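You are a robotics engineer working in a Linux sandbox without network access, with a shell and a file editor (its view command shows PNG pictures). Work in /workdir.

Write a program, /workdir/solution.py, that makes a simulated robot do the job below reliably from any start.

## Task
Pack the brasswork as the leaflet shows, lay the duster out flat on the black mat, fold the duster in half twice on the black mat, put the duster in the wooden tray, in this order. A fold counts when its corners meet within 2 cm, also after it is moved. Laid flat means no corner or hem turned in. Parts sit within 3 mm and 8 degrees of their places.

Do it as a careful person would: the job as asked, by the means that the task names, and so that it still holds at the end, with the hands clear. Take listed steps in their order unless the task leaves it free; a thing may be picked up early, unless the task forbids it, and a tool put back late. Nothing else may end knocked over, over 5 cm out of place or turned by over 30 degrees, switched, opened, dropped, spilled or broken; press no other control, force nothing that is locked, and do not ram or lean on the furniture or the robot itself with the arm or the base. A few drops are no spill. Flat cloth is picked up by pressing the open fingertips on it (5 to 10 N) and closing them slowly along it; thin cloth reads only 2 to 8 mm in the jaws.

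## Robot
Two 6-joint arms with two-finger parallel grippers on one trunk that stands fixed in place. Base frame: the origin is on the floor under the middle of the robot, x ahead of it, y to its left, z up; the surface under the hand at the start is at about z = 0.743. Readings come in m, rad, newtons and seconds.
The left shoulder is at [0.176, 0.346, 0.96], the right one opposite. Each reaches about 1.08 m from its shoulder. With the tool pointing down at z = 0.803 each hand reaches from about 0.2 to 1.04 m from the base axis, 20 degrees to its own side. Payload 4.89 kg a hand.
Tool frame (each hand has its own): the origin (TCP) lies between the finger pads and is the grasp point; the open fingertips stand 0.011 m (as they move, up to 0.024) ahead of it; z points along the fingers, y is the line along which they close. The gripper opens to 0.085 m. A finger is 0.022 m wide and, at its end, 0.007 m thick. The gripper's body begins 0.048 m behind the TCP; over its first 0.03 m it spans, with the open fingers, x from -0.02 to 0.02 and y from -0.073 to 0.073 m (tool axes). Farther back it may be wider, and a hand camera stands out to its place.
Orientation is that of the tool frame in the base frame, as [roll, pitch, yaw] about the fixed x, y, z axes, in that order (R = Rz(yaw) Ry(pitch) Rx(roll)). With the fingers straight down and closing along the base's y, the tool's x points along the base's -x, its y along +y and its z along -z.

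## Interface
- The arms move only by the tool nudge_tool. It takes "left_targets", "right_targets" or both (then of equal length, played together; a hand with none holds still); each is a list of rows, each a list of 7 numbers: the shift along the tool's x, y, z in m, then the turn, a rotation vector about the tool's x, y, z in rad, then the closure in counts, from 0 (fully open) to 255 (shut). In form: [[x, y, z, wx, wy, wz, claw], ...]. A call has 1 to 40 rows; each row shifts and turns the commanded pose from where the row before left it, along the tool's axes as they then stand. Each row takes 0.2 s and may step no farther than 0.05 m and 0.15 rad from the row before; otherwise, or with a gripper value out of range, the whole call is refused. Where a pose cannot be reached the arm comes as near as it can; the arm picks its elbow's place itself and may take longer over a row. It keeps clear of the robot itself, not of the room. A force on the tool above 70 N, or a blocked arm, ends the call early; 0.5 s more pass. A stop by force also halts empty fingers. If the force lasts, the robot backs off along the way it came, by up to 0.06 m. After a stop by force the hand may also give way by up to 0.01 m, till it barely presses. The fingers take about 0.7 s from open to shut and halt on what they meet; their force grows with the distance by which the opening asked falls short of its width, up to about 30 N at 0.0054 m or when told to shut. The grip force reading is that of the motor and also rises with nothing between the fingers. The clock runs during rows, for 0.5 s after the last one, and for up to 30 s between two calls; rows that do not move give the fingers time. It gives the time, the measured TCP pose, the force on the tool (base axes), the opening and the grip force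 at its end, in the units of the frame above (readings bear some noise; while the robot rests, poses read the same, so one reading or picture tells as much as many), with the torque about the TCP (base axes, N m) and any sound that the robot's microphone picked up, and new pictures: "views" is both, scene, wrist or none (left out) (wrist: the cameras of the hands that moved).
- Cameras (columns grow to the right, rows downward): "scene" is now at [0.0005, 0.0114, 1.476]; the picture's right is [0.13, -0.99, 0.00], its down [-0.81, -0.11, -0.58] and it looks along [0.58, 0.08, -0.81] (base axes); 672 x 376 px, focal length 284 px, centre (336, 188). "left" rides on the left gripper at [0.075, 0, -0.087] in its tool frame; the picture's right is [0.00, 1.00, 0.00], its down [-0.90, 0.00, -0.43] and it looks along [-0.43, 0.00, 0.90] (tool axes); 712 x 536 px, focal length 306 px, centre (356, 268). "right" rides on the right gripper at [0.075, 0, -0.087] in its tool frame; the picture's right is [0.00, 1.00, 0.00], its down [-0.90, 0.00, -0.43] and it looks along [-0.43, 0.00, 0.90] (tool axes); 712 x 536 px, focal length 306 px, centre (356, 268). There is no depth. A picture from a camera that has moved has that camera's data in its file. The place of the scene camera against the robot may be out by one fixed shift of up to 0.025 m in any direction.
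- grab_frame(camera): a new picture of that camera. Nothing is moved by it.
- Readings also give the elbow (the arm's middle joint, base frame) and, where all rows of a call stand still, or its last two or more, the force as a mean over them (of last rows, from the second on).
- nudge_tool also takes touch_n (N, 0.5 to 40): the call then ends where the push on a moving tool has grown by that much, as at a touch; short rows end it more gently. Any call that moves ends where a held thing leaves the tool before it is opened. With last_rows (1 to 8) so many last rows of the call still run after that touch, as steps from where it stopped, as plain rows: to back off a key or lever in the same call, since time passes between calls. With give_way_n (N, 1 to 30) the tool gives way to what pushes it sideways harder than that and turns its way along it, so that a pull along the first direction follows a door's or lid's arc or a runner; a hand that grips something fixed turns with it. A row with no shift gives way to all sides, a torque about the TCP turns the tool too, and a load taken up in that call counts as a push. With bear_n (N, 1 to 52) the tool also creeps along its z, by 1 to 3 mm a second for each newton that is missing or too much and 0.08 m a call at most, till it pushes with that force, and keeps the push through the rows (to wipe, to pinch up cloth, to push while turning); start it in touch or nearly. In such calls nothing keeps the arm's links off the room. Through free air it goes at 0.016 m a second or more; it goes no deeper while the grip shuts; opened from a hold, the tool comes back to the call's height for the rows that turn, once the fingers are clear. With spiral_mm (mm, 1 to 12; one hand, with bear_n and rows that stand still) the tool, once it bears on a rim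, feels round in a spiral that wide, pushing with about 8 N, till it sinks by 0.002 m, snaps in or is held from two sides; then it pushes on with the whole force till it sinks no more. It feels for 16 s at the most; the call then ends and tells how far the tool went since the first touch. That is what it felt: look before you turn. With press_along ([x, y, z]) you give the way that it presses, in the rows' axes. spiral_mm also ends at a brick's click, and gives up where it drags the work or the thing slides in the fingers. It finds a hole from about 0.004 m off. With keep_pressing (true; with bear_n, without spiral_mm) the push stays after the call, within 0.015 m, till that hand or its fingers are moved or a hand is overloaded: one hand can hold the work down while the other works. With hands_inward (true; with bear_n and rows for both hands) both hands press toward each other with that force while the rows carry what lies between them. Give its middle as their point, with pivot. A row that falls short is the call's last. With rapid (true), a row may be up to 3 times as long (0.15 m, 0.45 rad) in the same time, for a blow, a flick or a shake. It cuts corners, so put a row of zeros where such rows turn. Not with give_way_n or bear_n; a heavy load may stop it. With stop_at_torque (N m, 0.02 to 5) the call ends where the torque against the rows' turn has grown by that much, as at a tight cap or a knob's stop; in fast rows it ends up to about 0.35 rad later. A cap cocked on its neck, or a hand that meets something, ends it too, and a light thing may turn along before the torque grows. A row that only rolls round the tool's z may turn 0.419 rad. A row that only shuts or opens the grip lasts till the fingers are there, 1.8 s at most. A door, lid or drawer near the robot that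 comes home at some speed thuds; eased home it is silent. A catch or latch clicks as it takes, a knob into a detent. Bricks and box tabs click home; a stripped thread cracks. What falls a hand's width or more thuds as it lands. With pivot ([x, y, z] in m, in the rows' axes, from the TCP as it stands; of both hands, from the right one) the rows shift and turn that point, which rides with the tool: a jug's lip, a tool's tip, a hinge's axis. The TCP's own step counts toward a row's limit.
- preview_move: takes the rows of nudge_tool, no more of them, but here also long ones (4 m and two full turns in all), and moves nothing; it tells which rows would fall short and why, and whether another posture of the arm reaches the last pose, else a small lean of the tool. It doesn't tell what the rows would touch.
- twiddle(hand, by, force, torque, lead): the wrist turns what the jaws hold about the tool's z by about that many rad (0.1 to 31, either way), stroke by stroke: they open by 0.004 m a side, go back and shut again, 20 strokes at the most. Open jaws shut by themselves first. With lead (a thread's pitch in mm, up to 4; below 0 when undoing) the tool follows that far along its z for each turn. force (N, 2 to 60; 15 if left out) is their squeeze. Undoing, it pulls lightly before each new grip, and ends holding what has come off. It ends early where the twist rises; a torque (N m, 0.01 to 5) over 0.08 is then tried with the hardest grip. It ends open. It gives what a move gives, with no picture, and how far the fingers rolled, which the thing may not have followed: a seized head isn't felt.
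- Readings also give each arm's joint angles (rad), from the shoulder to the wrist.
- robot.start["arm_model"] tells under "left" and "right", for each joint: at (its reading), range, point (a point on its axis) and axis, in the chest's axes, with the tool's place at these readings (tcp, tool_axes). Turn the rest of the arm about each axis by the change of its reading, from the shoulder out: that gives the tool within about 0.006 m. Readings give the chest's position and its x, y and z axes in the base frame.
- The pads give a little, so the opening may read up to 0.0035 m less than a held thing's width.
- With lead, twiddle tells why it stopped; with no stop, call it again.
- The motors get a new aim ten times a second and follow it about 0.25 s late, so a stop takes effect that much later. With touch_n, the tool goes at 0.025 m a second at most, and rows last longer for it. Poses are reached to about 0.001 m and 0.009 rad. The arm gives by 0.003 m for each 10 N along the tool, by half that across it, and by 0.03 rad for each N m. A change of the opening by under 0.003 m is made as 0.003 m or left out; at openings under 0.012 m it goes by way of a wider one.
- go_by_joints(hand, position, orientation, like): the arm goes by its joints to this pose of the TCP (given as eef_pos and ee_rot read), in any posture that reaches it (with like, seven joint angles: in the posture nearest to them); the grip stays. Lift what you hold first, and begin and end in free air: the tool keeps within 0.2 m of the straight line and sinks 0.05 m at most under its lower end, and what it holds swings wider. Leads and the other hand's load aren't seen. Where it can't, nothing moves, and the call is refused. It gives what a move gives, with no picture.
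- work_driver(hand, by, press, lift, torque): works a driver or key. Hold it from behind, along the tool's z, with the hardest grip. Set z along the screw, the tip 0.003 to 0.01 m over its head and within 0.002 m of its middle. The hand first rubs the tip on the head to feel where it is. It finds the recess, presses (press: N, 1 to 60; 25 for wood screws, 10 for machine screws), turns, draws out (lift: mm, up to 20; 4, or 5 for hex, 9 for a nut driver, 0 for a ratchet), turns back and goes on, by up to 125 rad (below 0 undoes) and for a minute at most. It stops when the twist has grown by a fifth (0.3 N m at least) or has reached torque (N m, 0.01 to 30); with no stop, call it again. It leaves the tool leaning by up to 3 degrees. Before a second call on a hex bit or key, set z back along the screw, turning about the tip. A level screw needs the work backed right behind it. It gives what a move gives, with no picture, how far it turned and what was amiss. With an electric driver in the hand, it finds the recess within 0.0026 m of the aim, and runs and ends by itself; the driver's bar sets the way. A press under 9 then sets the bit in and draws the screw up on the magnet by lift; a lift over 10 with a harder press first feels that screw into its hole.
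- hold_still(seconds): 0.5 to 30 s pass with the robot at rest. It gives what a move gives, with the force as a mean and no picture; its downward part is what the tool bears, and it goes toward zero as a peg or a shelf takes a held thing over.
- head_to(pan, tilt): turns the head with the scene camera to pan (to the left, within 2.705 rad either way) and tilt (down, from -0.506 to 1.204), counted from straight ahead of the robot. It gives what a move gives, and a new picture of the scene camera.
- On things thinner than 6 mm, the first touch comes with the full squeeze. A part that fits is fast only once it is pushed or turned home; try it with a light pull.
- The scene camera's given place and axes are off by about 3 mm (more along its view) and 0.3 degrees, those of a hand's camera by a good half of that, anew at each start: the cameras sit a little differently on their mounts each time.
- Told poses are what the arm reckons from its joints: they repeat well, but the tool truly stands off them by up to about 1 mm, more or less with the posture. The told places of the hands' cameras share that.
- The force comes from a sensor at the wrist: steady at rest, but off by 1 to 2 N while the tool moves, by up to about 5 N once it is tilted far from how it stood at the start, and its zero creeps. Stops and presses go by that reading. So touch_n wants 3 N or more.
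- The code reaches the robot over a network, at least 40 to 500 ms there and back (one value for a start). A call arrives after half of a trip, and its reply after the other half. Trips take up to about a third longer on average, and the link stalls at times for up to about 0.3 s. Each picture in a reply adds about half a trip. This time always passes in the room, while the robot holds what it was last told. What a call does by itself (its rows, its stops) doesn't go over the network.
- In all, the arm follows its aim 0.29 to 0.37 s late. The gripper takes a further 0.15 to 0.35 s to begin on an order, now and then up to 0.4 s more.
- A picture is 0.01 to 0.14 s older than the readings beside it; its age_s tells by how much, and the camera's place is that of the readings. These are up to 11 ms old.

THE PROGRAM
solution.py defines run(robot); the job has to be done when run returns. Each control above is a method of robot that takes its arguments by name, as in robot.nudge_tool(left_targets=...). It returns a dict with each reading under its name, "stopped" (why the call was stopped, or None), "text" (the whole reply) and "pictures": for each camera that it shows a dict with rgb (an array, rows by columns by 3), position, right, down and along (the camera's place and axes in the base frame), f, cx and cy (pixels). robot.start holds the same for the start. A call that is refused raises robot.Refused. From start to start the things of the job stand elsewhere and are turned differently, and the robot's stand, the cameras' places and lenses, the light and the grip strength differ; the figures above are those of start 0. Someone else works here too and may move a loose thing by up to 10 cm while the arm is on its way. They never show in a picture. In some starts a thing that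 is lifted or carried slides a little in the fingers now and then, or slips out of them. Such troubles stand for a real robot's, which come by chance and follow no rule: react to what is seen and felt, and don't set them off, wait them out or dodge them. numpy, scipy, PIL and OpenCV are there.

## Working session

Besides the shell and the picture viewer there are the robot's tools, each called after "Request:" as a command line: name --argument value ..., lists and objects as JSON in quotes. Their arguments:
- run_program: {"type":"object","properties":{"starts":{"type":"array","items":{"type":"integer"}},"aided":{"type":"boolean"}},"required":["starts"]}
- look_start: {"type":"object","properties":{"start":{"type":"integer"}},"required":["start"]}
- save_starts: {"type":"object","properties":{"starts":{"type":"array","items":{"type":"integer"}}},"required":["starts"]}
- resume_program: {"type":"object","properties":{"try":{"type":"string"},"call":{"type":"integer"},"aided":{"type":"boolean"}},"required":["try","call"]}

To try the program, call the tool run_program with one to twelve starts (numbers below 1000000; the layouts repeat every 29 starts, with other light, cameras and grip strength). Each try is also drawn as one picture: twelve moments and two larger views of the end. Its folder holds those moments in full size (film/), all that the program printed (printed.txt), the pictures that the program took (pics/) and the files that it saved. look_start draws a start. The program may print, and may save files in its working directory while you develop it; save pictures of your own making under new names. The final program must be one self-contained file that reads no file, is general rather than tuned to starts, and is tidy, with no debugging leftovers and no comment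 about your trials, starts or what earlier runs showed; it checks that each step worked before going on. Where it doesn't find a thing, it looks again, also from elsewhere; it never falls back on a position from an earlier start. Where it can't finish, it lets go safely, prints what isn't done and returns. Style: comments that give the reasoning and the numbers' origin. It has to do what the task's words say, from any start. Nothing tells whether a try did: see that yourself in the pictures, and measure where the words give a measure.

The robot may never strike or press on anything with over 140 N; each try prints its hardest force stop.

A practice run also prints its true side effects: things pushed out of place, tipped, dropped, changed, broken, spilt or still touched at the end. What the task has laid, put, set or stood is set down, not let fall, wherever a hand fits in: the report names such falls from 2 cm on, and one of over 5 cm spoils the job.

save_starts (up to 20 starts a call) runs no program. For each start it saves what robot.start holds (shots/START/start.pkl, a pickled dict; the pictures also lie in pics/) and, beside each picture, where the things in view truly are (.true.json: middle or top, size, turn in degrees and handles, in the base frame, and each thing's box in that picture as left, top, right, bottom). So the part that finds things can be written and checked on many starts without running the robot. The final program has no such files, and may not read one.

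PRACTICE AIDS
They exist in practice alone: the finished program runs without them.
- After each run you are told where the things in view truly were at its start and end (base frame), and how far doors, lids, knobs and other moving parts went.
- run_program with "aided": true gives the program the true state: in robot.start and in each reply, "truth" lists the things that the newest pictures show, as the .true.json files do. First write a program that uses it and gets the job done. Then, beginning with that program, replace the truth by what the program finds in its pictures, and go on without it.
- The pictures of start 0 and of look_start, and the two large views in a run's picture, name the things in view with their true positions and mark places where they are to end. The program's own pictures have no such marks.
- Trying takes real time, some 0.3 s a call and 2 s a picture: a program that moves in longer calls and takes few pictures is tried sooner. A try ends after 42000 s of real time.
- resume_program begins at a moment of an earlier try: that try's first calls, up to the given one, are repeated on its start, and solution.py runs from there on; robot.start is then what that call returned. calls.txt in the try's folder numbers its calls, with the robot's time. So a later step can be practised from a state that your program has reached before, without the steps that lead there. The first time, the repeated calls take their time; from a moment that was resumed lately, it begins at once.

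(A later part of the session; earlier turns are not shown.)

Request:
run_program --starts '[175,176,178,180,181,182,184,186,187,197,183,198]' --aided true

```text
start 175: the program ran to its end; ended at 678 s after 395 calls; force stops 0; side effects: none; picture: runs/027_start175/film.png
truly, at the start (base frame, m): engine lamp middle [0.48, 0.574, 0.773], turned -112.0 degrees; safety valve middle [0.472, 0.479, 0.769], turned -158.0 degrees; engine lamp middle [0.632, 0.635, 0.773], turned 27.0 degrees; grease cup middle [0.566, 0.459, 0.758], turned 110.0 degrees; whistle middle [0.549, 0.4, 0.777], turned 80.0 degrees; grease cup middle [0.529, 0.702, 0.758], turned -57.0 degrees; duster middle [0.857, -0.337, 0.744], its own corners [[0.682, -0.125, 0.745], [0.653, -0.486, 0.746], [1.02, -0.545, 0.741], [1.059, -0.165, 0.741]], 100% lying open; black mat top [0.635, 0.1, 0.743], turned 90.0 degrees; brass tray top [0.57, -0.339, 0.745], turned -90.0 degrees; carrying block middle [0.67, 0.495, 0.752], turned -90.0 degrees; wooden tray middle [0.57, -0.339, 0.754], turned -90.0 degrees
truly, at the end (base frame, m): engine lamp middle [0.695, 0.556, 0.781], turned -90.0 degrees; safety valve middle [0.697, 0.496, 0.777], turned -158.0 degrees; engine lamp middle [0.696, 0.434, 0.781], turned -90.0 degrees; grease cup middle [0.639, 0.435, 0.766], turned -131.0 degrees; whistle middle [0.638, 0.495, 0.785], turned 80.0 degrees; grease cup middle [0.639, 0.555, 0.766], turned -57.0 degrees; duster middle [0.571, -0.35, 0.752], its own corners [[0.481, -0.267, 0.746], [0.48, -0.267, 0.756], [0.48, -0.255, 0.749], [0.482, -0.266, 0.747]], 25% lying open; brass tray top [0.57, -0.339, 0.745], turned -90.0 degrees; carrying block middle [0.669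, 0.495, 0.752], turned -90.0 degrees; wooden tray middle [0.57, -0.339, 0.754], turned -90.0 degrees; leaflet middle [0.989, 0.446, 0.873], turned -93.0 degrees

start 176: the program ran to its end; ended at 560 s after 317 calls; force stops 0; side effects: none; picture: runs/027_start176/film.png
truly, at the start (base frame, m): engine lamp middle [0.463, 0.373, 0.773], turned 7.0 degrees; safety valve middle [0.609, 0.577, 0.769], turned 143.0 degrees; engine lamp middle [0.435, 0.439, 0.773], turned 40.0 degrees; grease cup middle [0.364, 0.313, 0.758], turned -40.0 degrees; whistle middle [0.529, 0.459, 0.777], turned -87.0 degrees; grease cup middle [0.396, 0.367, 0.758], turned 4.0 degrees; duster middle [0.822, -0.454, 0.742], its own corners [[0.67, -0.223, 0.744], [0.603, -0.588, 0.762], [0.964, -0.677, 0.74], [1.04, -0.303, 0.741]], 100% lying open; black mat top [0.585, 0.0, 0.743], turned 90.0 degrees; brass tray top [0.518, -0.453, 0.745], turned -87.0 degrees; wooden tray middle [0.518, -0.453, 0.754], turned -87.0 degrees; carrying block middle [0.62, 0.395, 0.752], turned -90.0 degrees
truly, at the end (base frame, m): engine lamp middle [0.646, 0.454, 0.781], turned -90.0 degrees; safety valve middle [0.648, 0.394, 0.777], turned 143.0 degrees; engine lamp middle [0.646, 0.335, 0.781], turned -90.0 degrees; grease cup middle [0.59, 0.335, 0.766], turned -40.0 degrees; whistle middle [0.589, 0.395, 0.785], turned -87.0 degrees; grease cup middle [0.59, 0.455, 0.766], turned 19.0 degrees; duster middle [0.518, -0.471, 0.751], its own corners [[0.43, -0.385, 0.746], [0.417, -0.393, 0.754], [0.428, -0.375, 0.749], [0.434, -0.385, 0.748]], 26% lying open; brass tray top [0.518, -0.453, 0.745], turned -87.0 degrees; carrying block middle [0.62, 0.395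, 0.752], turned -90.0 degrees; wooden tray middle [0.518, -0.453, 0.754], turned -87.0 degrees; leaflet middle [0.933, 0.425, 0.873], turned -88.0 degrees

start 178: the program ran to its end; ended at 556 s after 319 calls; force stops 0; side effects: none; picture: runs/027_start178/film.png
truly, at the start (base frame, m): engine lamp middle [0.419, 0.571, 0.773], turned 125.0 degrees; safety valve middle [0.44, 0.414, 0.769], turned 178.0 degrees; engine lamp middle [0.485, 0.655, 0.773], turned -94.0 degrees; grease cup middle [0.354, 0.447, 0.758], turned -2.0 degrees; whistle middle [0.37, 0.663, 0.777], turned 171.0 degrees; grease cup middle [0.46, 0.498, 0.758], turned 38.0 degrees; duster middle [0.732, -0.321, 0.745], its own corners [[0.533, -0.141, 0.744], [0.544, -0.498, 0.741], [0.921, -0.507, 0.741], [0.911, -0.125, 0.741]], 100% lying open; black mat top [0.535, 0.1, 0.743], turned 90.0 degrees; brass tray top [0.47, -0.32, 0.745], turned -90.0 degrees; carrying block middle [0.57, 0.495, 0.752], turned -90.0 degrees; leaflet middle [0.889, 0.449, 0.873], turned -87.0 degrees; wooden tray middle [0.47, -0.32, 0.754], turned -90.0 degrees
truly, at the end (base frame, m): engine lamp middle [0.596, 0.436, 0.781], turned -90.0 degrees; safety valve middle [0.598, 0.495, 0.777], turned 178.0 degrees; engine lamp middle [0.596, 0.555, 0.781], turned -90.0 degrees; grease cup middle [0.54, 0.555, 0.766], turned -2.0 degrees; whistle middle [0.54, 0.496, 0.785], turned 171.0 degrees; grease cup middle [0.541, 0.435, 0.766], turned 38.0 degrees; duster middle [0.469, -0.337, 0.752], its own corners [[0.384, -0.25, 0.746], [0.383, -0.24, 0.75], [0.375, -0.244, 0.749], [0.387, -0.256, 0.747]], 26% lying open; brass tray top [0.47, -0.32, 0.745], turned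 -90.0 degrees; carrying block middle [0.57, 0.495, 0.752], turned -90.0 degrees; wooden tray middle [0.47, -0.32, 0.754], turned -90.0 degrees; leaflet middle [0.889, 0.449, 0.873], turned -87.0 degrees

start 180: the program ran to its end; ended at 681 s after 341 calls; force stops 1, the hardest at 70 N; side effects: none; picture: runs/027_start180/film.png
truly, at the start (base frame, m): engine lamp middle [0.362, 0.587, 0.773], turned -53.0 degrees; safety valve middle [0.429, 0.679, 0.769], turned 62.0 degrees; engine lamp middle [0.459, 0.452, 0.773], turned -114.0 degrees; grease cup middle [0.396, 0.433, 0.758], turned -38.0 degrees; whistle middle [0.612, 0.66, 0.777], turned -85.0 degrees; grease cup middle [0.362, 0.488, 0.758], turned -110.0 degrees; duster middle [0.749, -0.333, 0.744], its own corners [[0.542, -0.159, 0.744], [0.572, -0.518, 0.751], [0.946, -0.509, 0.741], [0.915, -0.128, 0.741]], 99% lying open; black mat top [0.535, 0.1, 0.743], turned 90.0 degrees; brass tray top [0.473, -0.367, 0.745], turned -91.0 degrees; carrying block middle [0.57, 0.495, 0.752], turned -90.0 degrees; wooden tray middle [0.473, -0.367, 0.754], turned -91.0 degrees
truly, at the end (base frame, m): engine lamp middle [0.596, 0.436, 0.781], turned -90.0 degrees; safety valve middle [0.598, 0.496, 0.777], turned 61.0 degrees; engine lamp middle [0.597, 0.556, 0.781], turned -90.0 degrees; grease cup middle [0.54, 0.436, 0.766], turned -36.0 degrees; whistle middle [0.541, 0.496, 0.785], turned -85.0 degrees; grease cup middle [0.539, 0.556, 0.766], turned -110.0 degrees; duster middle [0.473, -0.376, 0.752], its own corners [[0.391, -0.281, 0.746], [0.388, -0.282, 0.752], [0.388, -0.273, 0.748], [0.394, -0.288, 0.748]], 25% lying open; brass tray top [0.473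, -0.367, 0.745], turned -91.0 degrees; carrying block middle [0.57, 0.496, 0.752], turned -90.0 degrees; wooden tray middle [0.473, -0.367, 0.754], turned -91.0 degrees; leaflet middle [0.885, 0.465, 0.873], turned -92.0 degrees

start 181: the program ran to its end; ended at 748 s after 412 calls; force stops 0; side effects: none; picture: runs/027_start181/film.png
truly, at the start (base frame, m): engine lamp middle [0.529, 0.445, 0.773], turned 14.0 degrees; safety valve middle [0.569, 0.644, 0.769], turned 71.0 degrees; engine lamp middle [0.723, 0.606, 0.773], turned -178.0 degrees; grease cup middle [0.514, 0.52, 0.758], turned 92.0 degrees; whistle middle [0.475, 0.617, 0.777], turned 109.0 degrees; grease cup middle [0.443, 0.457, 0.758], turned -164.0 degrees; duster middle [0.853, -0.369, 0.744], its own corners [[0.678, -0.157, 0.744], [0.649, -0.531, 0.769], [1.016, -0.578, 0.741], [1.055, -0.198, 0.741]], 100% lying open; black mat top [0.635, 0.05, 0.743], turned 90.0 degrees; brass tray top [0.562, -0.402, 0.745], turned -94.0 degrees; carrying block middle [0.67, 0.445, 0.752], turned -90.0 degrees; wooden tray middle [0.562, -0.402, 0.754], turned -94.0 degrees
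truly, at the end (base frame, m): engine lamp middle [0.695, 0.383, 0.781], turned -90.0 degrees; safety valve middle [0.697, 0.445, 0.777], turned 40.0 degrees; engine lamp middle [0.696, 0.503, 0.781], turned -90.0 degrees; grease cup middle [0.639, 0.384, 0.766], turned 92.0 degrees; whistle middle [0.638, 0.444, 0.785], turned 148.0 degrees; grease cup middle [0.639, 0.504, 0.766], turned -165.0 degrees; duster middle [0.558, -0.407, 0.752], its own corners [[0.473, -0.311, 0.746], [0.478, -0.315, 0.755], [0.483, -0.297, 0.749], [0.484, -0.31, 0.748]], 26% lying open; brass tray top [0.562, -0.402, 0.745], turned -94.0 degrees; carrying block middle [0.669, 0.444, 0.752], turned -90.0 degrees; wooden tray middle [0.562, -0.402, 0.754], turned -94.0 degrees; leaflet middle [0.967, 0.444, 0.873], turned -92.0 degrees

start 182: the program ran to its end; ended at 650 s after 368 calls; force stops 2, the hardest at 81 N; side effects: none; picture: runs/027_start182/film.png
truly, at the start (base frame, m): engine lamp middle [0.455, 0.423, 0.773], turned -64.0 degrees; safety valve middle [0.499, 0.328, 0.769], turned -82.0 degrees; engine lamp middle [0.405, 0.34, 0.773], turned -138.0 degrees; grease cup middle [0.519, 0.42, 0.758], turned 128.0 degrees; whistle middle [0.528, 0.519, 0.777], turned -14.0 degrees; grease cup middle [0.466, 0.493, 0.758], turned 47.0 degrees; duster middle [0.831, -0.41, 0.742], its own corners [[0.607, -0.258, 0.752], [0.673, -0.625, 0.741], [1.045, -0.565, 0.741], [0.978, -0.189, 0.741]], 100% lying open; black mat top [0.585, 0.0, 0.743], turned 90.0 degrees; brass tray top [0.507, -0.431, 0.745], turned -92.0 degrees; carrying block middle [0.62, 0.395, 0.752], turned -90.0 degrees; wooden tray middle [0.507, -0.431, 0.754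], turned -92.0 degrees; leaflet middle [0.923, 0.334, 0.873], turned -91.0 degrees
truly, at the end (base frame, m): engine lamp middle [0.646, 0.455, 0.781], turned -90.0 degrees; safety valve middle [0.646, 0.394, 0.777], turned -63.0 degrees; engine lamp middle [0.644, 0.333, 0.781], turned -90.0 degrees; grease cup middle [0.587, 0.334, 0.766], turned 127.0 degrees; whistle middle [0.588, 0.396, 0.785], turned -15.0 degrees; grease cup middle [0.589, 0.455, 0.766], turned 47.0 degrees; duster middle [0.509, -0.445, 0.752], its own corners [[0.423, -0.357, 0.746], [0.43, -0.355, 0.754], [0.42, -0.342, 0.749], [0.428, -0.356, 0.747]], 26% lying open; brass tray top [0.507, -0.431, 0.745], turned -92.0 degrees; carrying block middle [0.619, 0.394, 0.752], turned -91.0 degrees; wooden tray middle [0.507, -0.431, 0.754], turned -92.0 degrees; leaflet middle [0.923, 0.334, 0.873], turned -91.0 degrees

start 184: the program ran to its end; ended at 565 s after 315 calls; force stops 0; side effects: none; picture: runs/027_start184/film.png
truly, at the start (base frame, m): engine lamp middle [0.419, 0.443, 0.773], turned 170.0 degrees; safety valve middle [0.498, 0.36, 0.769], turned 169.0 degrees; engine lamp middle [0.424, 0.545, 0.773], turned -157.0 degrees; grease cup middle [0.389, 0.334, 0.758], turned -97.0 degrees; whistle middle [0.62, 0.533, 0.777], turned 23.0 degrees; grease cup middle [0.525, 0.533, 0.758], turned -178.0 degrees; duster middle [0.843, -0.4, 0.741], its own corners [[0.63, -0.223, 0.744], [0.67, -0.604, 0.741], [1.047, -0.571, 0.741], [1.007, -0.19, 0.741]], 100% lying open; black mat top [0.585, 0.0, 0.743], turned 90.0 degrees; brass tray top [0.51, -0.448, 0.745], turned -84.0 degrees; carrying block middle [0.62, 0.395, 0.752], turned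 -90.0 degrees; leaflet middle [0.916, 0.353, 0.873], turned -90.0 degrees; wooden tray middle [0.51, -0.448, 0.754], turned -84.0 degrees
truly, at the end (base frame, m): engine lamp middle [0.646, 0.335, 0.781], turned -90.0 degrees; safety valve middle [0.648, 0.395, 0.777], turned 169.0 degrees; engine lamp middle [0.646, 0.456, 0.781], turned -90.0 degrees; grease cup middle [0.589, 0.456, 0.766], turned -97.0 degrees; whistle middle [0.591, 0.395, 0.785], turned 23.0 degrees; grease cup middle [0.59, 0.335, 0.766], turned -178.0 degrees; duster middle [0.513, -0.456, 0.751], its own corners [[0.416, -0.377, 0.746], [0.415, -0.382, 0.753], [0.402, -0.386, 0.748], [0.417, -0.384, 0.748]], 25% lying open; brass tray top [0.51, -0.448, 0.745], turned -84.0 degrees; carrying block middle [0.62, 0.395, 0.752], turned -90.0 degrees; wooden tray middle [0.51, -0.448, 0.754], turned -84.0 degrees; leaflet middle [0.916, 0.353, 0.873], turned -90.0 degrees

start 186: the program ran to its end; ended at 556 s after 328 calls; force stops 0; side effects: none; picture: runs/027_start186/film.png
truly, at the start (base frame, m): engine lamp middle [0.679, 0.647, 0.773], turned -57.0 degrees; safety valve middle [0.471, 0.413, 0.769], turned -53.0 degrees; engine lamp middle [0.42, 0.478, 0.773], turned -82.0 degrees; grease cup middle [0.514, 0.492, 0.758], turned 68.0 degrees; whistle middle [0.524, 0.591, 0.777], turned 131.0 degrees; grease cup middle [0.438, 0.564, 0.758], turned 13.0 degrees; duster middle [0.791, -0.324, 0.744], its own corners [[0.609, -0.121, 0.744], [0.59, -0.486, 0.757], [0.961, -0.526, 0.741], [0.987, -0.145, 0.741]], 100% lying open; black mat top [0.585, 0.1, 0.743], turned 90.0 degrees; brass tray top [0.509, -0.337, 0.745], turned -92.0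 degrees; leaflet middle [0.909, 0.443, 0.873], turned -80.0 degrees; carrying block middle [0.62, 0.495, 0.752], turned -90.0 degrees; wooden tray middle [0.509, -0.337, 0.754], turned -92.0 degrees
truly, at the end (base frame, m): engine lamp middle [0.646, 0.553, 0.781], turned -93.0 degrees; safety valve middle [0.645, 0.493, 0.777], turned -56.0 degrees; engine lamp middle [0.641, 0.432, 0.781], turned -93.0 degrees; grease cup middle [0.583, 0.438, 0.766], turned 68.0 degrees; whistle middle [0.587, 0.497, 0.785], turned 127.0 degrees; grease cup middle [0.591, 0.557, 0.766], turned 9.0 degrees; duster middle [0.513, -0.339, 0.751], its own corners [[0.431, -0.247, 0.746], [0.422, -0.257, 0.752], [0.416, -0.247, 0.747], [0.43, -0.246, 0.748]], 26% lying open; brass tray top [0.509, -0.337, 0.745], turned -92.0 degrees; carrying block middle [0.617, 0.495, 0.752], turned -93.0 degrees; wooden tray middle [0.509, -0.337, 0.754], turned -92.0 degrees; leaflet middle [0.909, 0.443, 0.873], turned -80.0 degrees

start 187: the program ran to its end; ended at 616 s after 336 calls; force stops 0; side effects: none; picture: runs/027_start187/film.png
truly, at the start (base frame, m): engine lamp middle [0.568, 0.434, 0.773], turned -133.0 degrees; safety valve middle [0.571, 0.366, 0.769], turned -92.0 degrees; engine lamp middle [0.506, 0.431, 0.773], turned 24.0 degrees; grease cup middle [0.529, 0.519, 0.758], turned 142.0 degrees; whistle middle [0.427, 0.426, 0.777], turned -13.0 degrees; grease cup middle [0.626, 0.578, 0.758], turned 165.0 degrees; duster middle [0.867, -0.386, 0.741], its own corners [[0.689, -0.176, 0.744], [0.671, -0.555, 0.761], [1.036, -0.591, 0.741], [1.065, -0.21, 0.741]], 100% lying open; black mat top [0.635, 0.05, 0.743], turned 90.0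 degrees; brass tray top [0.558, -0.4, 0.745], turned -94.0 degrees; wooden tray middle [0.558, -0.4, 0.754], turned -94.0 degrees; carrying block middle [0.67, 0.445, 0.752], turned -90.0 degrees
truly, at the end (base frame, m): engine lamp middle [0.696, 0.505, 0.781], turned -90.0 degrees; safety valve middle [0.699, 0.444, 0.777], turned -93.0 degrees; engine lamp middle [0.696, 0.385, 0.781], turned -91.0 degrees; grease cup middle [0.639, 0.504, 0.766], turned 143.0 degrees; whistle middle [0.64, 0.445, 0.785], turned -13.0 degrees; grease cup middle [0.64, 0.385, 0.766], turned 89.0 degrees; duster middle [0.556, -0.404, 0.752], its own corners [[0.473, -0.308, 0.746], [0.472, -0.315, 0.754], [0.474, -0.298, 0.749], [0.482, -0.309, 0.748]], 26% lying open; brass tray top [0.558, -0.4, 0.745], turned -94.0 degrees; carrying block middle [0.67, 0.445, 0.752], turned -90.0 degrees; wooden tray middle [0.558, -0.4, 0.754], turned -94.0 degrees; leaflet middle [0.975, 0.468, 0.873], turned -86.0 degrees

start 197: the program ran to its end; ended at 787 s after 423 calls; force stops 0; side effects: none; picture: runs/027_start197/film.png
truly, at the start (base frame, m): engine lamp middle [0.514, 0.622, 0.773], turned -114.0 degrees; safety valve middle [0.609, 0.436, 0.769], turned 35.0 degrees; engine lamp middle [0.609, 0.559, 0.773], turned 37.0 degrees; grease cup middle [0.507, 0.494, 0.758], turned 44.0 degrees; whistle middle [0.523, 0.431, 0.777], turned 124.0 degrees; grease cup middle [0.68, 0.632, 0.758], turned 111.0 degrees; duster middle [0.888, -0.383, 0.744], its own corners [[0.718, -0.172, 0.766], [0.679, -0.54, 0.741], [1.054, -0.584, 0.727], [1.087, -0.208, 0.741]], 100% lying open; black mat top [0.685, 0.1, 0.743], turned 90.0 degrees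; brass tray top [0.62, -0.32, 0.745], turned -90.0 degrees; wooden tray middle [0.62, -0.32, 0.754], turned -90.0 degrees; carrying block middle [0.72, 0.495, 0.752], turned -90.0 degrees
truly, at the end (base frame, m): engine lamp middle [0.745, 0.555, 0.781], turned -90.0 degrees; safety valve middle [0.747, 0.495, 0.777], turned 35.0 degrees; engine lamp middle [0.745, 0.435, 0.781], turned -90.0 degrees; grease cup middle [0.689, 0.555, 0.766], turned 75.0 degrees; whistle middle [0.688, 0.495, 0.785], turned 124.0 degrees; grease cup middle [0.688, 0.435, 0.766], turned 170.0 degrees; duster middle [0.62, -0.331, 0.751], its own corners [[0.528, -0.244, 0.746], [0.527, -0.242, 0.753], [0.523, -0.243, 0.747], [0.536, -0.246, 0.748]], 25% lying open; brass tray top [0.62, -0.32, 0.745], turned -90.0 degrees; carrying block middle [0.719, 0.495, 0.752], turned -90.0 degrees; wooden tray middle [0.62, -0.32, 0.754], turned -90.0 degrees; leaflet middle [1.028, 0.494, 0.873], turned -86.0 degrees

start 183: the program ran to its end; ended at 746 s after 423 calls; force stops 0; side effects: none; picture: runs/027_start183/film.png
truly, at the start (base frame, m): engine lamp middle [0.421, 0.66, 0.773], turned 98.0 degrees; safety valve middle [0.392, 0.568, 0.769], turned 82.0 degrees; engine lamp middle [0.418, 0.438, 0.773], turned 93.0 degrees; grease cup middle [0.426, 0.496, 0.758], turned 85.0 degrees; whistle middle [0.33, 0.421, 0.777], turned 167.0 degrees; grease cup middle [0.318, 0.478, 0.758], turned -70.0 degrees; duster middle [0.695, -0.319, 0.745], its own corners [[0.501, -0.133, 0.744], [0.502, -0.489, 0.741], [0.878, -0.511, 0.741], [0.879, -0.128, 0.741]], 100% lying open; black mat top [0.485, 0.1, 0.743], turned 90.0 degrees; brass tray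 top [0.42, -0.32, 0.745], turned -90.0 degrees; leaflet middle [0.801, 0.444, 0.873], turned -83.0 degrees; carrying block middle [0.52, 0.495, 0.752], turned -90.0 degrees; wooden tray middle [0.42, -0.32, 0.754], turned -90.0 degrees
truly, at the end (base frame, m): engine lamp middle [0.547, 0.563, 0.781], turned -92.0 degrees; safety valve middle [0.546, 0.502, 0.777], turned 81.0 degrees; engine lamp middle [0.543, 0.443, 0.781], turned -91.0 degrees; grease cup middle [0.49, 0.564, 0.766], turned 129.0 degrees; whistle middle [0.488, 0.504, 0.785], turned 166.0 degrees; grease cup middle [0.487, 0.445, 0.766], turned -131.0 degrees; duster middle [0.423, -0.332, 0.752], its own corners [[0.341, -0.235, 0.746], [0.338, -0.238, 0.753], [0.337, -0.228, 0.748], [0.352, -0.24, 0.748]], 26% lying open; brass tray top [0.42, -0.32, 0.745], turned -90.0 degrees; carrying block middle [0.519, 0.504, 0.752], turned -91.0 degrees; wooden tray middle [0.42, -0.32, 0.754], turned -90.0 degrees; leaflet middle [0.801, 0.444, 0.873], turned -83.0 degrees

start 198: the program ran to its end; ended at 619 s after 350 calls; force stops 0; side effects: none; picture: runs/027_start198/film.png
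truly, at the start (base frame, m): engine lamp middle [0.504, 0.612, 0.773], turned -156.0 degrees; safety valve middle [0.596, 0.399, 0.769], turned 42.0 degrees; engine lamp middle [0.59, 0.606, 0.773], turned 119.0 degrees; grease cup middle [0.505, 0.375, 0.758], turned 171.0 degrees; whistle middle [0.586, 0.491, 0.777], turned 38.0 degrees; grease cup middle [0.512, 0.431, 0.758], turned 180.0 degrees; duster middle [0.9, -0.373, 0.743], its own corners [[0.725, -0.16, 0.744], [0.698, -0.531, 0.767], [1.064, -0.581, 0.741], [1.101, -0.201, 0.741]], 100% lying open; black mat top [0.685, 0.05, 0.743], turned 90.0 degrees; brass tray top [0.608, -0.398, 0.745], turned -86.0 degrees; carrying block middle [0.72, 0.445, 0.752], turned -90.0 degrees; wooden tray middle [0.608, -0.398, 0.754], turned -86.0 degrees
truly, at the end (base frame, m): engine lamp middle [0.745, 0.504, 0.781], turned -90.0 degrees; safety valve middle [0.747, 0.445, 0.777], turned 42.0 degrees; engine lamp middle [0.746, 0.384, 0.781], turned -90.0 degrees; grease cup middle [0.689, 0.504, 0.766], turned 126.0 degrees; whistle middle [0.689, 0.445, 0.785], turned 37.0 degrees; grease cup middle [0.689, 0.384, 0.766], turned 180.0 degrees; duster middle [0.61, -0.413, 0.754], its own corners [[0.521, -0.323, 0.746], [0.521, -0.322, 0.756], [0.52, -0.326, 0.749], [0.528, -0.333, 0.748]], 24% lying open; brass tray top [0.608, -0.398, 0.745], turned -86.0 degrees; carrying block middle [0.72, 0.445, 0.752], turned -90.0 degrees; wooden tray middle [0.608, -0.398, 0.754], turned -86.0 degrees; leaflet middle [1.023, 0.473, 0.873], turned -85.0 degrees
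```

```bash
cd /workdir && for s in 175 176 178 180 181 182 184 186 187 197 183 198; do echo "== $s"; grep -E "layout|CORNERS|Stopped|All is|not done|not in the|apart|DONE" runs/027_start$s/printed.txt | tr '\n' ';' | cut -c1-600; echo; done; cat dev/cl.py; cat dev/harness.py
```

```text
== 175

== 176

== 178

== 180

== 181

== 182

== 184

== 186

== 187

== 197

== 183

== 198

LAYOUTS = np.array([[0.629, -0.112, 0.891, -0.583], [0.682, -0.125, 1.02, -0.545], [0.67, -0.223, 0.964, -0.677], [0.705, -0.227, 1.088, -0.612], [0.533, -0.141, 0.921, -0.507], [0.63, -0.171, 1.027, -0.516], [0.542, -0.159, 0.946, -0.509], [0.678, -0.157, 1.016, -0.578], [0.607, -0.258, 1.045, -0.565], [0.501, -0.133, 0.878, -0.511], [0.63, -0.224, 1.047, -0.571], [0.739, -0.169, 0.979, -0.643], [0.609, -0.121, 0.961, -0.526], [0.689, -0.176, 1.036, -0.591], [0.556, -0.121, 0.971, -0.464], [0.579, -0.204, 1.041, -0.461], [0.702, -0.192, 0.934, -0.681], [0.598, -0.153, 1.027, -0.467], [0.634, -0.157, 0.967, -0.575], [0.676, -0.209, 1.114, -0.53], [0.643, -0.254, 1.057, -0.587], [0.565, -0.169, 0.906, -0.585], [0.652, -0.131, 1.044, -0.505], [0.718, -0.172, 1.054, -0.584], [0.725, -0.16, 1.064, -0.581], [0.596, -0.236, 1.001, -0.585], [0.481, -0.262, 0.965, -0.47], [0.637, -0.159, 1.074, -0.469], [0.708, -0.167, 0.923, -0.641]])

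def layout():
    C = np.array(true('duster')[0]['own_corners'])
    return int(np.linalg.norm(LAYOUTS - np.r_[C[0, :2], C[2, :2]], axis=1).argmin())
def corners(tag=''):
    d = true('duster')
    if d:
        C = np.array(d[0]['own_corners']); D = np.linalg.norm(C[:, None] - C[None], axis=2) * 1000
        s = ' '.join(str(np.round(c * 1000).astype(int).tolist()) for c in C) + ' top %s open %s' % (d[0]['top_z'], d[0]['lies_open'])
        if d[0]['lies_open'] < 0.7: s += ' MISS 03:%.0f 12:%.0f' % (D[0, 3], D[1, 2])
        if d[0]['lies_open'] < 0.4: s += ' 01:%.0f 23:%.0f max %.0f' % (D[0, 1], D[2, 3], D.max())
        print('DUSTER', tag, s.replace(', ', ',')); return C
SHOT = [0]
_look = Arms.look
def look(self, hand):
    v = _look(self, hand)
    if SHOT[0] >= 0 and getattr(self, 'save', False):
        SHOT[0] += 1; pickle.dump(dict(pic=dict(rgb=v.rgb, position=v.eye, right=v.axes[0], down=v.axes[1], along=v.axes[2], f=v.focal, cx=v.centre[0], cy=v.centre[1]), truth=TRUTH['now']), open('v%02d.pkl' % SHOT[0], 'wb'))
    return v
Arms.look = look
_see = Duster.see
def see(self, *a, **k):
    o = _see(self, *a, **k)
    print('SEE v%02d' % SHOT[0], ' '.join(str(np.round(c * 1000).astype(int).tolist()) for c in o.corners).replace(', ', ','), 'area %.3f yaw %.2f' % (o.area / SIDE ** 2, o.yaw)); corners(); return o
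Duster.see = see
_slide = Duster.slide
def slide(self, tracks, *a, **k):
    print('SLIDE', {h[0]: (np.round(t[0], 3).tolist(), np.round(t[-1], 3).tolist()) for h, t in tracks.items()}, a, k)
    r = _slide(self, tracks, *a, **k); print('SLID', r, {h[0]: np.round(self.arms.rotation(h).apply([0, 0, -1]), 2).tolist() for h in tracks}); return r
Duster.slide = slide
_send = Arms.send
def send(self, rows, **o):
    r = _send(self, rows, **o)
    return r
Arms.send = send
watch(Duster, 'locate', 'take', 'fold', 'stow')
def peek(self, holds, tag):
    for h in holds: self.arms.look(h.hand)
    corners(tag + ' v%02d' % SHOT[0])
Duster.peek = peek

def note(self, hold, tag):
    if getattr(self, 'notes', False):
        self.arms.look(hold.hand); corners('note %s %s v%02d' % (hold.hand[0], tag.replace(' ', ''), SHOT[0]))
Duster.note = note

# ---- development harness (not part of the final program)
import sys, traceback, pickle, functools
np.set_printoptions(suppress=True, precision=4, linewidth=220)
TRUTH = {'now': None}
class Spy:
    def __init__(s, robot):
        s._r = robot; s.start = robot.start; s.Refused = robot.Refused; s.n = 0; TRUTH['now'] = robot.start.get('truth')
    def __getattr__(s, name):
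        f = getattr(s._r, name)
        def call(**kw):
            r = f(**kw); s.n += 1
            if r.get('truth') is not None: TRUTH['now'] = r['truth']
            o = {k: v for k, v in kw.items() if not k.endswith('_targets')}
            line = '  #%d %s %s' % (s.n, name, o or '')
            for h in ('left', 'right'):
                if h + '_targets' in kw and h + '_eef_pos' in r:
                    line += ' %s[%d] %s F%s gap %.4f' % (h[0].upper(), len(kw[h + '_targets']), np.array(r[h + '_eef_pos']), r[h + '_contact_force'], r[h + '_finger_gap'])
            if 'time' in r: line += ' t=%.1f' % r['time']
            if r.get('stopped'): line += ' STOP: ' + r['stopped'][:110]
            tx = r.get('text', '')
            if name == 'preview_move': line += ' PREVIEW ' + repr({k: v for k, v in r.items() if k not in ('truth',)})[:0] + r['text'][:150]; tx = ''
            for key in ('short', 'sound', 'heard', 'spiral', 'felt', 'thud'):
                for ln in tx.split('\n'):
                    if key in ln and 'STOP' not in line: line += ' NOTE: ' + ln[:200]; break
            print(line)
            return r
        return call
def true(name): return [t for t in (TRUTH['now'] or []) if t['name'] == name]
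def fmt(v):
    if isinstance(v, Thing):
        s = '%s %s yaw %.3f m %.2f' % (v.kind.name, v.foot, v.yaw, v.match)
        up = v.rotation.apply(UP)
        if abs(up[2]) < 0.9999: s += ' up %s' % up
        T = [dict(t, centre=t.get('centre', t.get('top'))) for t in true(v.kind.name)]
        if T and v.foot[2] > 0.5:
            t = min(T, key=lambda t: np.linalg.norm(np.array(t['centre']) - v.middle))
            s += ' (err mm %s tilt %s yaw %s)' % (np.round((v.middle + (v.rotation.apply([0.0015, 0, 0]) if v.kind is LAMP else 0) - t['centre']) * 1000, 1), t.get('tilt'), t.get('yaw'))
        return s
    if isinstance(v, Grasp): return 'Grasp %s yaw %.2f pitch %.2f skew %.1f merit %.4f' % (v.position, v.yaw, v.pitch, v.skew, v.merit)
    if isinstance(v, (list, tuple)): return '[' + '; '.join(fmt(x) for x in v) + ']'
    if isinstance(v, np.ndarray) and v.size > 30: return '<%s>' % (v.shape,)
    if isinstance(v, float): return '%.4f' % v
    return repr(v)[:300] if not isinstance(v, np.ndarray) else str(v).replace('\n', '')
def watch(owner, *names, after=None):
    for name in names:
        f = getattr(owner, name) if owner is not None else globals()[name]
        def wrapper(*a, _f=f, _n=name, **k):
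            r = _f(*a, **k); print(_n.upper(), fmt(r), after(*a) if after else ''); return r
        if owner is None: globals()[name] = wrapper
        else: setattr(owner, name, wrapper)
def logged(main):
    def run(robot):
        old = sys.stdout; sys.stdout = open('log.txt', 'w', buffering=1)
        try: main(Spy(robot))
        except Exception: traceback.print_exc(file=sys.stdout); print('CRASH', sys.exc_info()[1], file=old)
        finally:
            if robot.start.get('truth') is not None: robot.head_to(pan=2.6, tilt=-0.4)  # shortens the report
            sys.stdout.close(); sys.stdout = old
    return run
def trues():
    return ' '.join('%s%s/%s/%s' % (t['name'].split()[-1][0], np.round(np.array(t['centre']) * 1000).astype(int).tolist(), t['tilt'], t['yaw']) for t in TRUTH['now'] or [] if t['name'] in (LAMP.name, VALVE.name, CUP.name, WHISTLE.name)).replace(', ', ',')
watch(None, 'find_block', 'find_parts')
watch(Packer, 'approach', 'take', 'insert', 'set_aside')
watch(Packer, 'calibrate', after=lambda s: (s.arms.camera_error[LEFT], fmt(s.block)))
watch(Packer, 'inspect', after=lambda s, i: (s.filled, fmt(s.block)[15:], trues()))
```

```bash
cd /workdir && cat dev/steps.py; sed -n 1,200p runs/027_start176/printed.txt | cut -c1-220 | tail -60
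```

```text
import sys,re,numpy as np
g=lambda l:np.array([eval(x) for x in re.findall(r'\[[-\d,]+\]',l)])
f=lambda v:'('+','.join('%d'%x for x in v)+')'
part=sys.argv[1]
for D in sys.argv[2:]:
    L=open(D+'/log.txt').read().split('\n'); print(D[9:],L[0])
    if part not in L: continue
    i=L.index(part); base=g([l for l in L[:i] if l.startswith('DUSTER')][-1]); out=[]
    print('    start',''.join(f(base[k]-base[0]) for k in (1,2,3)))
    last=None
    for l in L[i+1:]:
        if l.startswith('FOLD2'): break
        if l.startswith('DUSTER ') and l.split()[1][0]!='[':
            C=g(l); w=l.split(); tag=''.join(w[2:4]) if w[1]=='note' else w[1]
            if part=='FOLD1' and (tag[1:4] in('bea','shu','pit') or tag=='taken'): out.append(tag+':'+','.join('%d'%v for v in (C-base)[[0,3],1]))
            elif part=='FOLD1' and tag[1:] in('lifted','over'): out.append(tag+':'+','.join('%d'%v for v in (C-base)[[0,3],1]))
            elif part=='FOLD2' and tag[1:4]=='bea': pass
            else: out.append(tag+''.join(f(C[k]-C[0]) for k in (1,2,3)))
        if l.startswith(('TAKE F','FOLD F','STOW F')) or 'limit' in l: out.append('!'+(l[:10] if 'limit' not in l else re.search(r'#\d+',l).group(0)+re.search(r'at \d+ N',l).group(0))+('\n   ' if l[0] in 'FS' else ''))
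    print('   ',' '.join(out))
```

```bash
cd /workdir && for s in 175 176 178 180 181 182 184 186 187 197 183 198; do echo "== $s"; grep -E "^layout|CORNERS|Stopped|All is|not done|not in the|apart|DONE" runs/027_start$s/log.txt | sed -E 's/(0\.[0-9]{4})[0-9]+/\1/' | tr '\n' ';' | cut -c1-600; echo; done; python dev/steps.py FOLD1 runs/027_start*
```

```text
== 175
layout 1 A 0 B 0;CORNERS after the first fold 0.0042;CORNERS after the first fold 0.0034;CORNERS after the second fold 0.0135;CORNERS in the tray 0.0170;All is done.;DONE;

== 176
layout 2 A 0 B 1;CORNERS after the first fold 0.0083;CORNERS after the first fold 0.0040;CORNERS after the second fold 0.0137;CORNERS in the tray 0.0108;All is done.;DONE;

== 178
layout 4 A 1 B 0;CORNERS after the first fold 0.0088;CORNERS after the first fold 0.0042;CORNERS after the second fold 0.0122;CORNERS in the tray 0.0091;All is done.;DONE;

== 180
layout 6 A 0 B 0;CORNERS after the first fold 0.0073;CORNERS after the first fold 0.0079;CORNERS after the second fold 0.0126;CORNERS in the tray 0.0116;All is done.;DONE;

== 181
layout 7 A 0 B 1;CORNERS after the first fold 0.0097;CORNERS after the first fold 0.0023;CORNERS after the second fold 0.0208;CORNERS in the tray 0.0212;after the second fold the duster's corners are 2.1 cm apart;in the tray the duster's corners are 2.1 cm apart;DONE;

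== 182
layout 8 A 1 B 1;CORNERS after the first fold 0.0066;CORNERS after the first fold 0.0026;CORNERS after the second fold 0.0192;CORNERS in the tray 0.0212;in the tray the duster's corners are 2.1 cm apart;DONE;

== 184
layout 10 A 0 B 0;CORNERS after the first fold 0.0085;CORNERS after the first fold 0.0040;CORNERS after the second fold 0.0163;CORNERS in the tray 0.0165;All is done.;DONE;

== 186
layout 12 A 0 B 1;CORNERS after the first fold 0.0089;CORNERS after the first fold 0.0047;CORNERS after the second fold 0.0152;CORNERS in the tray 0.0154;All is done.;DONE;

== 187
layout 13 A 1 B 0;CORNERS after the first fold 0.0128;CORNERS after the first fold 0.0025;CORNERS after the second fold 0.0180;CORNERS in the tray 0.0193;All is done.;DONE;

== 197
layout 23 A 0 B 0;CORNERS after the first fold 0.0020;CORNERS after the first fold 0.0057;CORNERS after the second fold 0.0070;CORNERS in the tray 0.0004;All is done.;DONE;

== 183
layout 9 A 0 B 1;CORNERS after the first fold 0.0099;CORNERS after the first fold 0.0066;CORNERS after the second fold 0.0071;CORNERS in the tray 0.0154;All is done.;DONE;

== 198
layout 24 A 1 B 1;CORNERS after the first fold 0.0112;CORNERS after the first fold 0.0028;CORNERS after the second fold 0.0102;CORNERS in the tray 0.0050;All is done.;DONE;

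start175 layout 1 A 0 B 0
    start (9,-380,0)(5,-378,1)(3,-2,2)
    rlifted:0,0 rreleased(6,-10,16)(5,2,10)(4,-1,2) lstroke(20,-6,15)(6,3,9)(5,-1,2) lstroke(20,7,12)(6,7,5)(5,0,2) lstroke(13,25,10)(0,17,2)(3,3,1) close(12,23,10)(0,17,2)(3,4,1) close(-2,11,10)(-3,14,3)(1,1,1)
start176 layout 2 A 0 B 1
    start (2,-381,0)(-1,-374,1)(2,-2,3)
    rlifted:-3,-4 rreleased(5,-15,15)(4,-1,4)(5,-2,2) lstroke(18,-10,12)(11,2,4)(6,-1,2) lstroke(13,-3,11)(12,7,3)(7,0,2) lstroke(12,17,9)(6,17,3)(6,3,1) close(11,17,9)(5,17,3)(6,4,1) close(-5,9,8)(3,16,3)(5,3,1)
start178 layout 4 A 1 B 0
    start (8,-379,0)(2,-371,1)(4,1,2)
    rlifted:-2,-3 rreleased(-2,7,7)(-5,11,3)(4,0,2) lstroke(9,10,8)(-3,12,4)(5,1,1) lstroke(2,33,4)(-3,17,1)(4,1,1) lstroke(6,27,0)(-3,19,0)(5,1,1) close(6,27,0)(-3,19,0)(5,1,1) close(-5,13,3)(-10,6,2)(1,-5,1)
start180 layout 6 A 0 B 0
    start (1,-379,1)(1,-374,3)(2,-4,9)
    !#226at 70 N !TAKE False !FOLD False
    rlifted:0,-1 rreleased(-5,-15,9)(-1,5,4)(1,-5,2) lstroke(14,-8,7)(-1,5,5)(1,-5,2) lstroke(3,14,8)(-4,10,3)(1,-5,2) lstroke(5,17,5)(-5,12,2)(1,-5,2) close(5,17,5)(-4,11,1)(1,-5,2) close(1,12,6)(-6,9,2)(1,-4,2)
start181 layout 7 A 0 B 1
    start (5,-382,0)(3,-375,2)(3,-2,4)
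    rlifted:0,-1 rreleased(7,-15,12)(3,0,5)(4,-3,2) lstroke(16,-12,12)(8,3,3)(7,-1,2) lstroke(5,-4,13)(4,9,5)(6,0,2) lstroke(1,-8,11)(2,8,5)(7,-2,2) close(0,-7,11)(2,8,4)(7,-2,2) close(4,8,11)(8,21,4)(10,8,1)
start182 layout 8 A 1 B 1
    start (8,-380,0)(4,-373,1)(6,3,4)
    !#249at 70 N !TAKE False !FOLD False
    !#264at 81 N !TAKE False !FOLD False
    rlifted:-2,-3 rreleased(2,-11,15)(-1,8,8)(7,3,2) lstroke(13,-6,14)(2,8,7)(7,3,2) lstroke(5,-4,15)(2,9,6)(7,3,2) lstroke(8,10,7)(-4,20,4)(6,7,0) close(8,10,7)(-4,20,4)(6,7,0)
start183 layout 9 A 0 B 1
    start (6,-379,0)(-1,-371,1)(7,2,4)
    rlifted:-2,-5 rreleased(6,-9,13)(-2,-1,3)(11,-1,2) lstroke(13,-7,12)(-2,-1,3)(11,-1,2) lstroke(10,3,12)(-4,1,3)(11,-1,2) lstroke(-1,-4,8)(-4,3,2)(11,-1,2) close(-2,-6,7)(-4,3,2)(11,-1,2) close(2,7,8)(-3,9,3)(11,-1,2)
start184 layout 10 A 0 B 0
    start (0,-383,0)(-3,-375,1)(5,-1,3)
    rlifted:-3,-4 rreleased(7,-9,13)(1,-3,5)(7,-1,2) lstroke(20,-6,12)(6,-2,3)(8,-1,2) lstroke(10,-3,11)(5,1,5)(8,0,2) lstroke(19,8,12)(-3,0,3)(5,2,1) close(18,9,12)(-4,0,3)(5,2,1) close(0,10,8)(-14,3,3)(0,3,2)
start186 layout 12 A 0 B 1
    start (7,-381,0)(1,-373,1)(4,-1,3)
    rlifted:0,-1 rreleased(6,-15,13)(-1,-5,8)(7,-2,2) lstroke(12,-14,9)(-1,-4,4)(8,-1,2) lstroke(14,0,7)(3,6,3)(9,5,2) lstroke(28,11,9)(1,8,3)(9,5,2) close(26,9,8)(0,7,3)(9,5,2) close(-4,3,5)(-17,3,2)(-3,2,2)
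start187 layout 13 A 1 B 0
    start (6,-382,0)(0,-373,2)(6,0,4)
    rlifted:-1,-4 rreleased(0,-5,10)(-5,-1,2)(7,-2,2) lstroke(9,-3,7)(-3,0,3)(7,-2,2) lstroke(3,-2,9)(-3,1,2)(7,-2,2) lstroke(-4,-8,9)(-5,4,3)(8,-3,2) close(-5,-8,8)(-5,4,3)(8,-3,2) close(3,6,9)(3,17,0)(10,0,2)
start197 layout 23 A 0 B 0
    start (6,-379,0)(3,-376,1)(5,-3,4)
    rlifted:0,-1 rreleased(6,-12,12)(2,-3,4)(7,-4,2) lstroke(13,-11,11)(2,-3,3)(7,-4,2) lstroke(15,1,10)(2,-2,3)(7,-3,2) lstroke(15,7,7)(-1,3,3)(7,-4,2) close(11,5,7)(-1,2,3)(7,-4,2) close(0,5,7)(-4,3,2)(7,-4,2)
start198 layout 24 A 1 B 1
    start (5,-381,0)(-6,-373,4)(-1,-2,5)
    rlifted:0,-6 rreleased(7,-5,10)(-5,-7,3)(5,-8,2) lstroke(12,-7,10)(3,-6,4)(5,-7,2) lstroke(11,6,13)(5,5,4)(5,-6,2) lstroke(7,16,10)(3,8,3)(5,-3,2) close(7,16,10)(2,8,3)(5,-3,1) close(-1,12,9)(-5,3,3)(5,-3,1)
```

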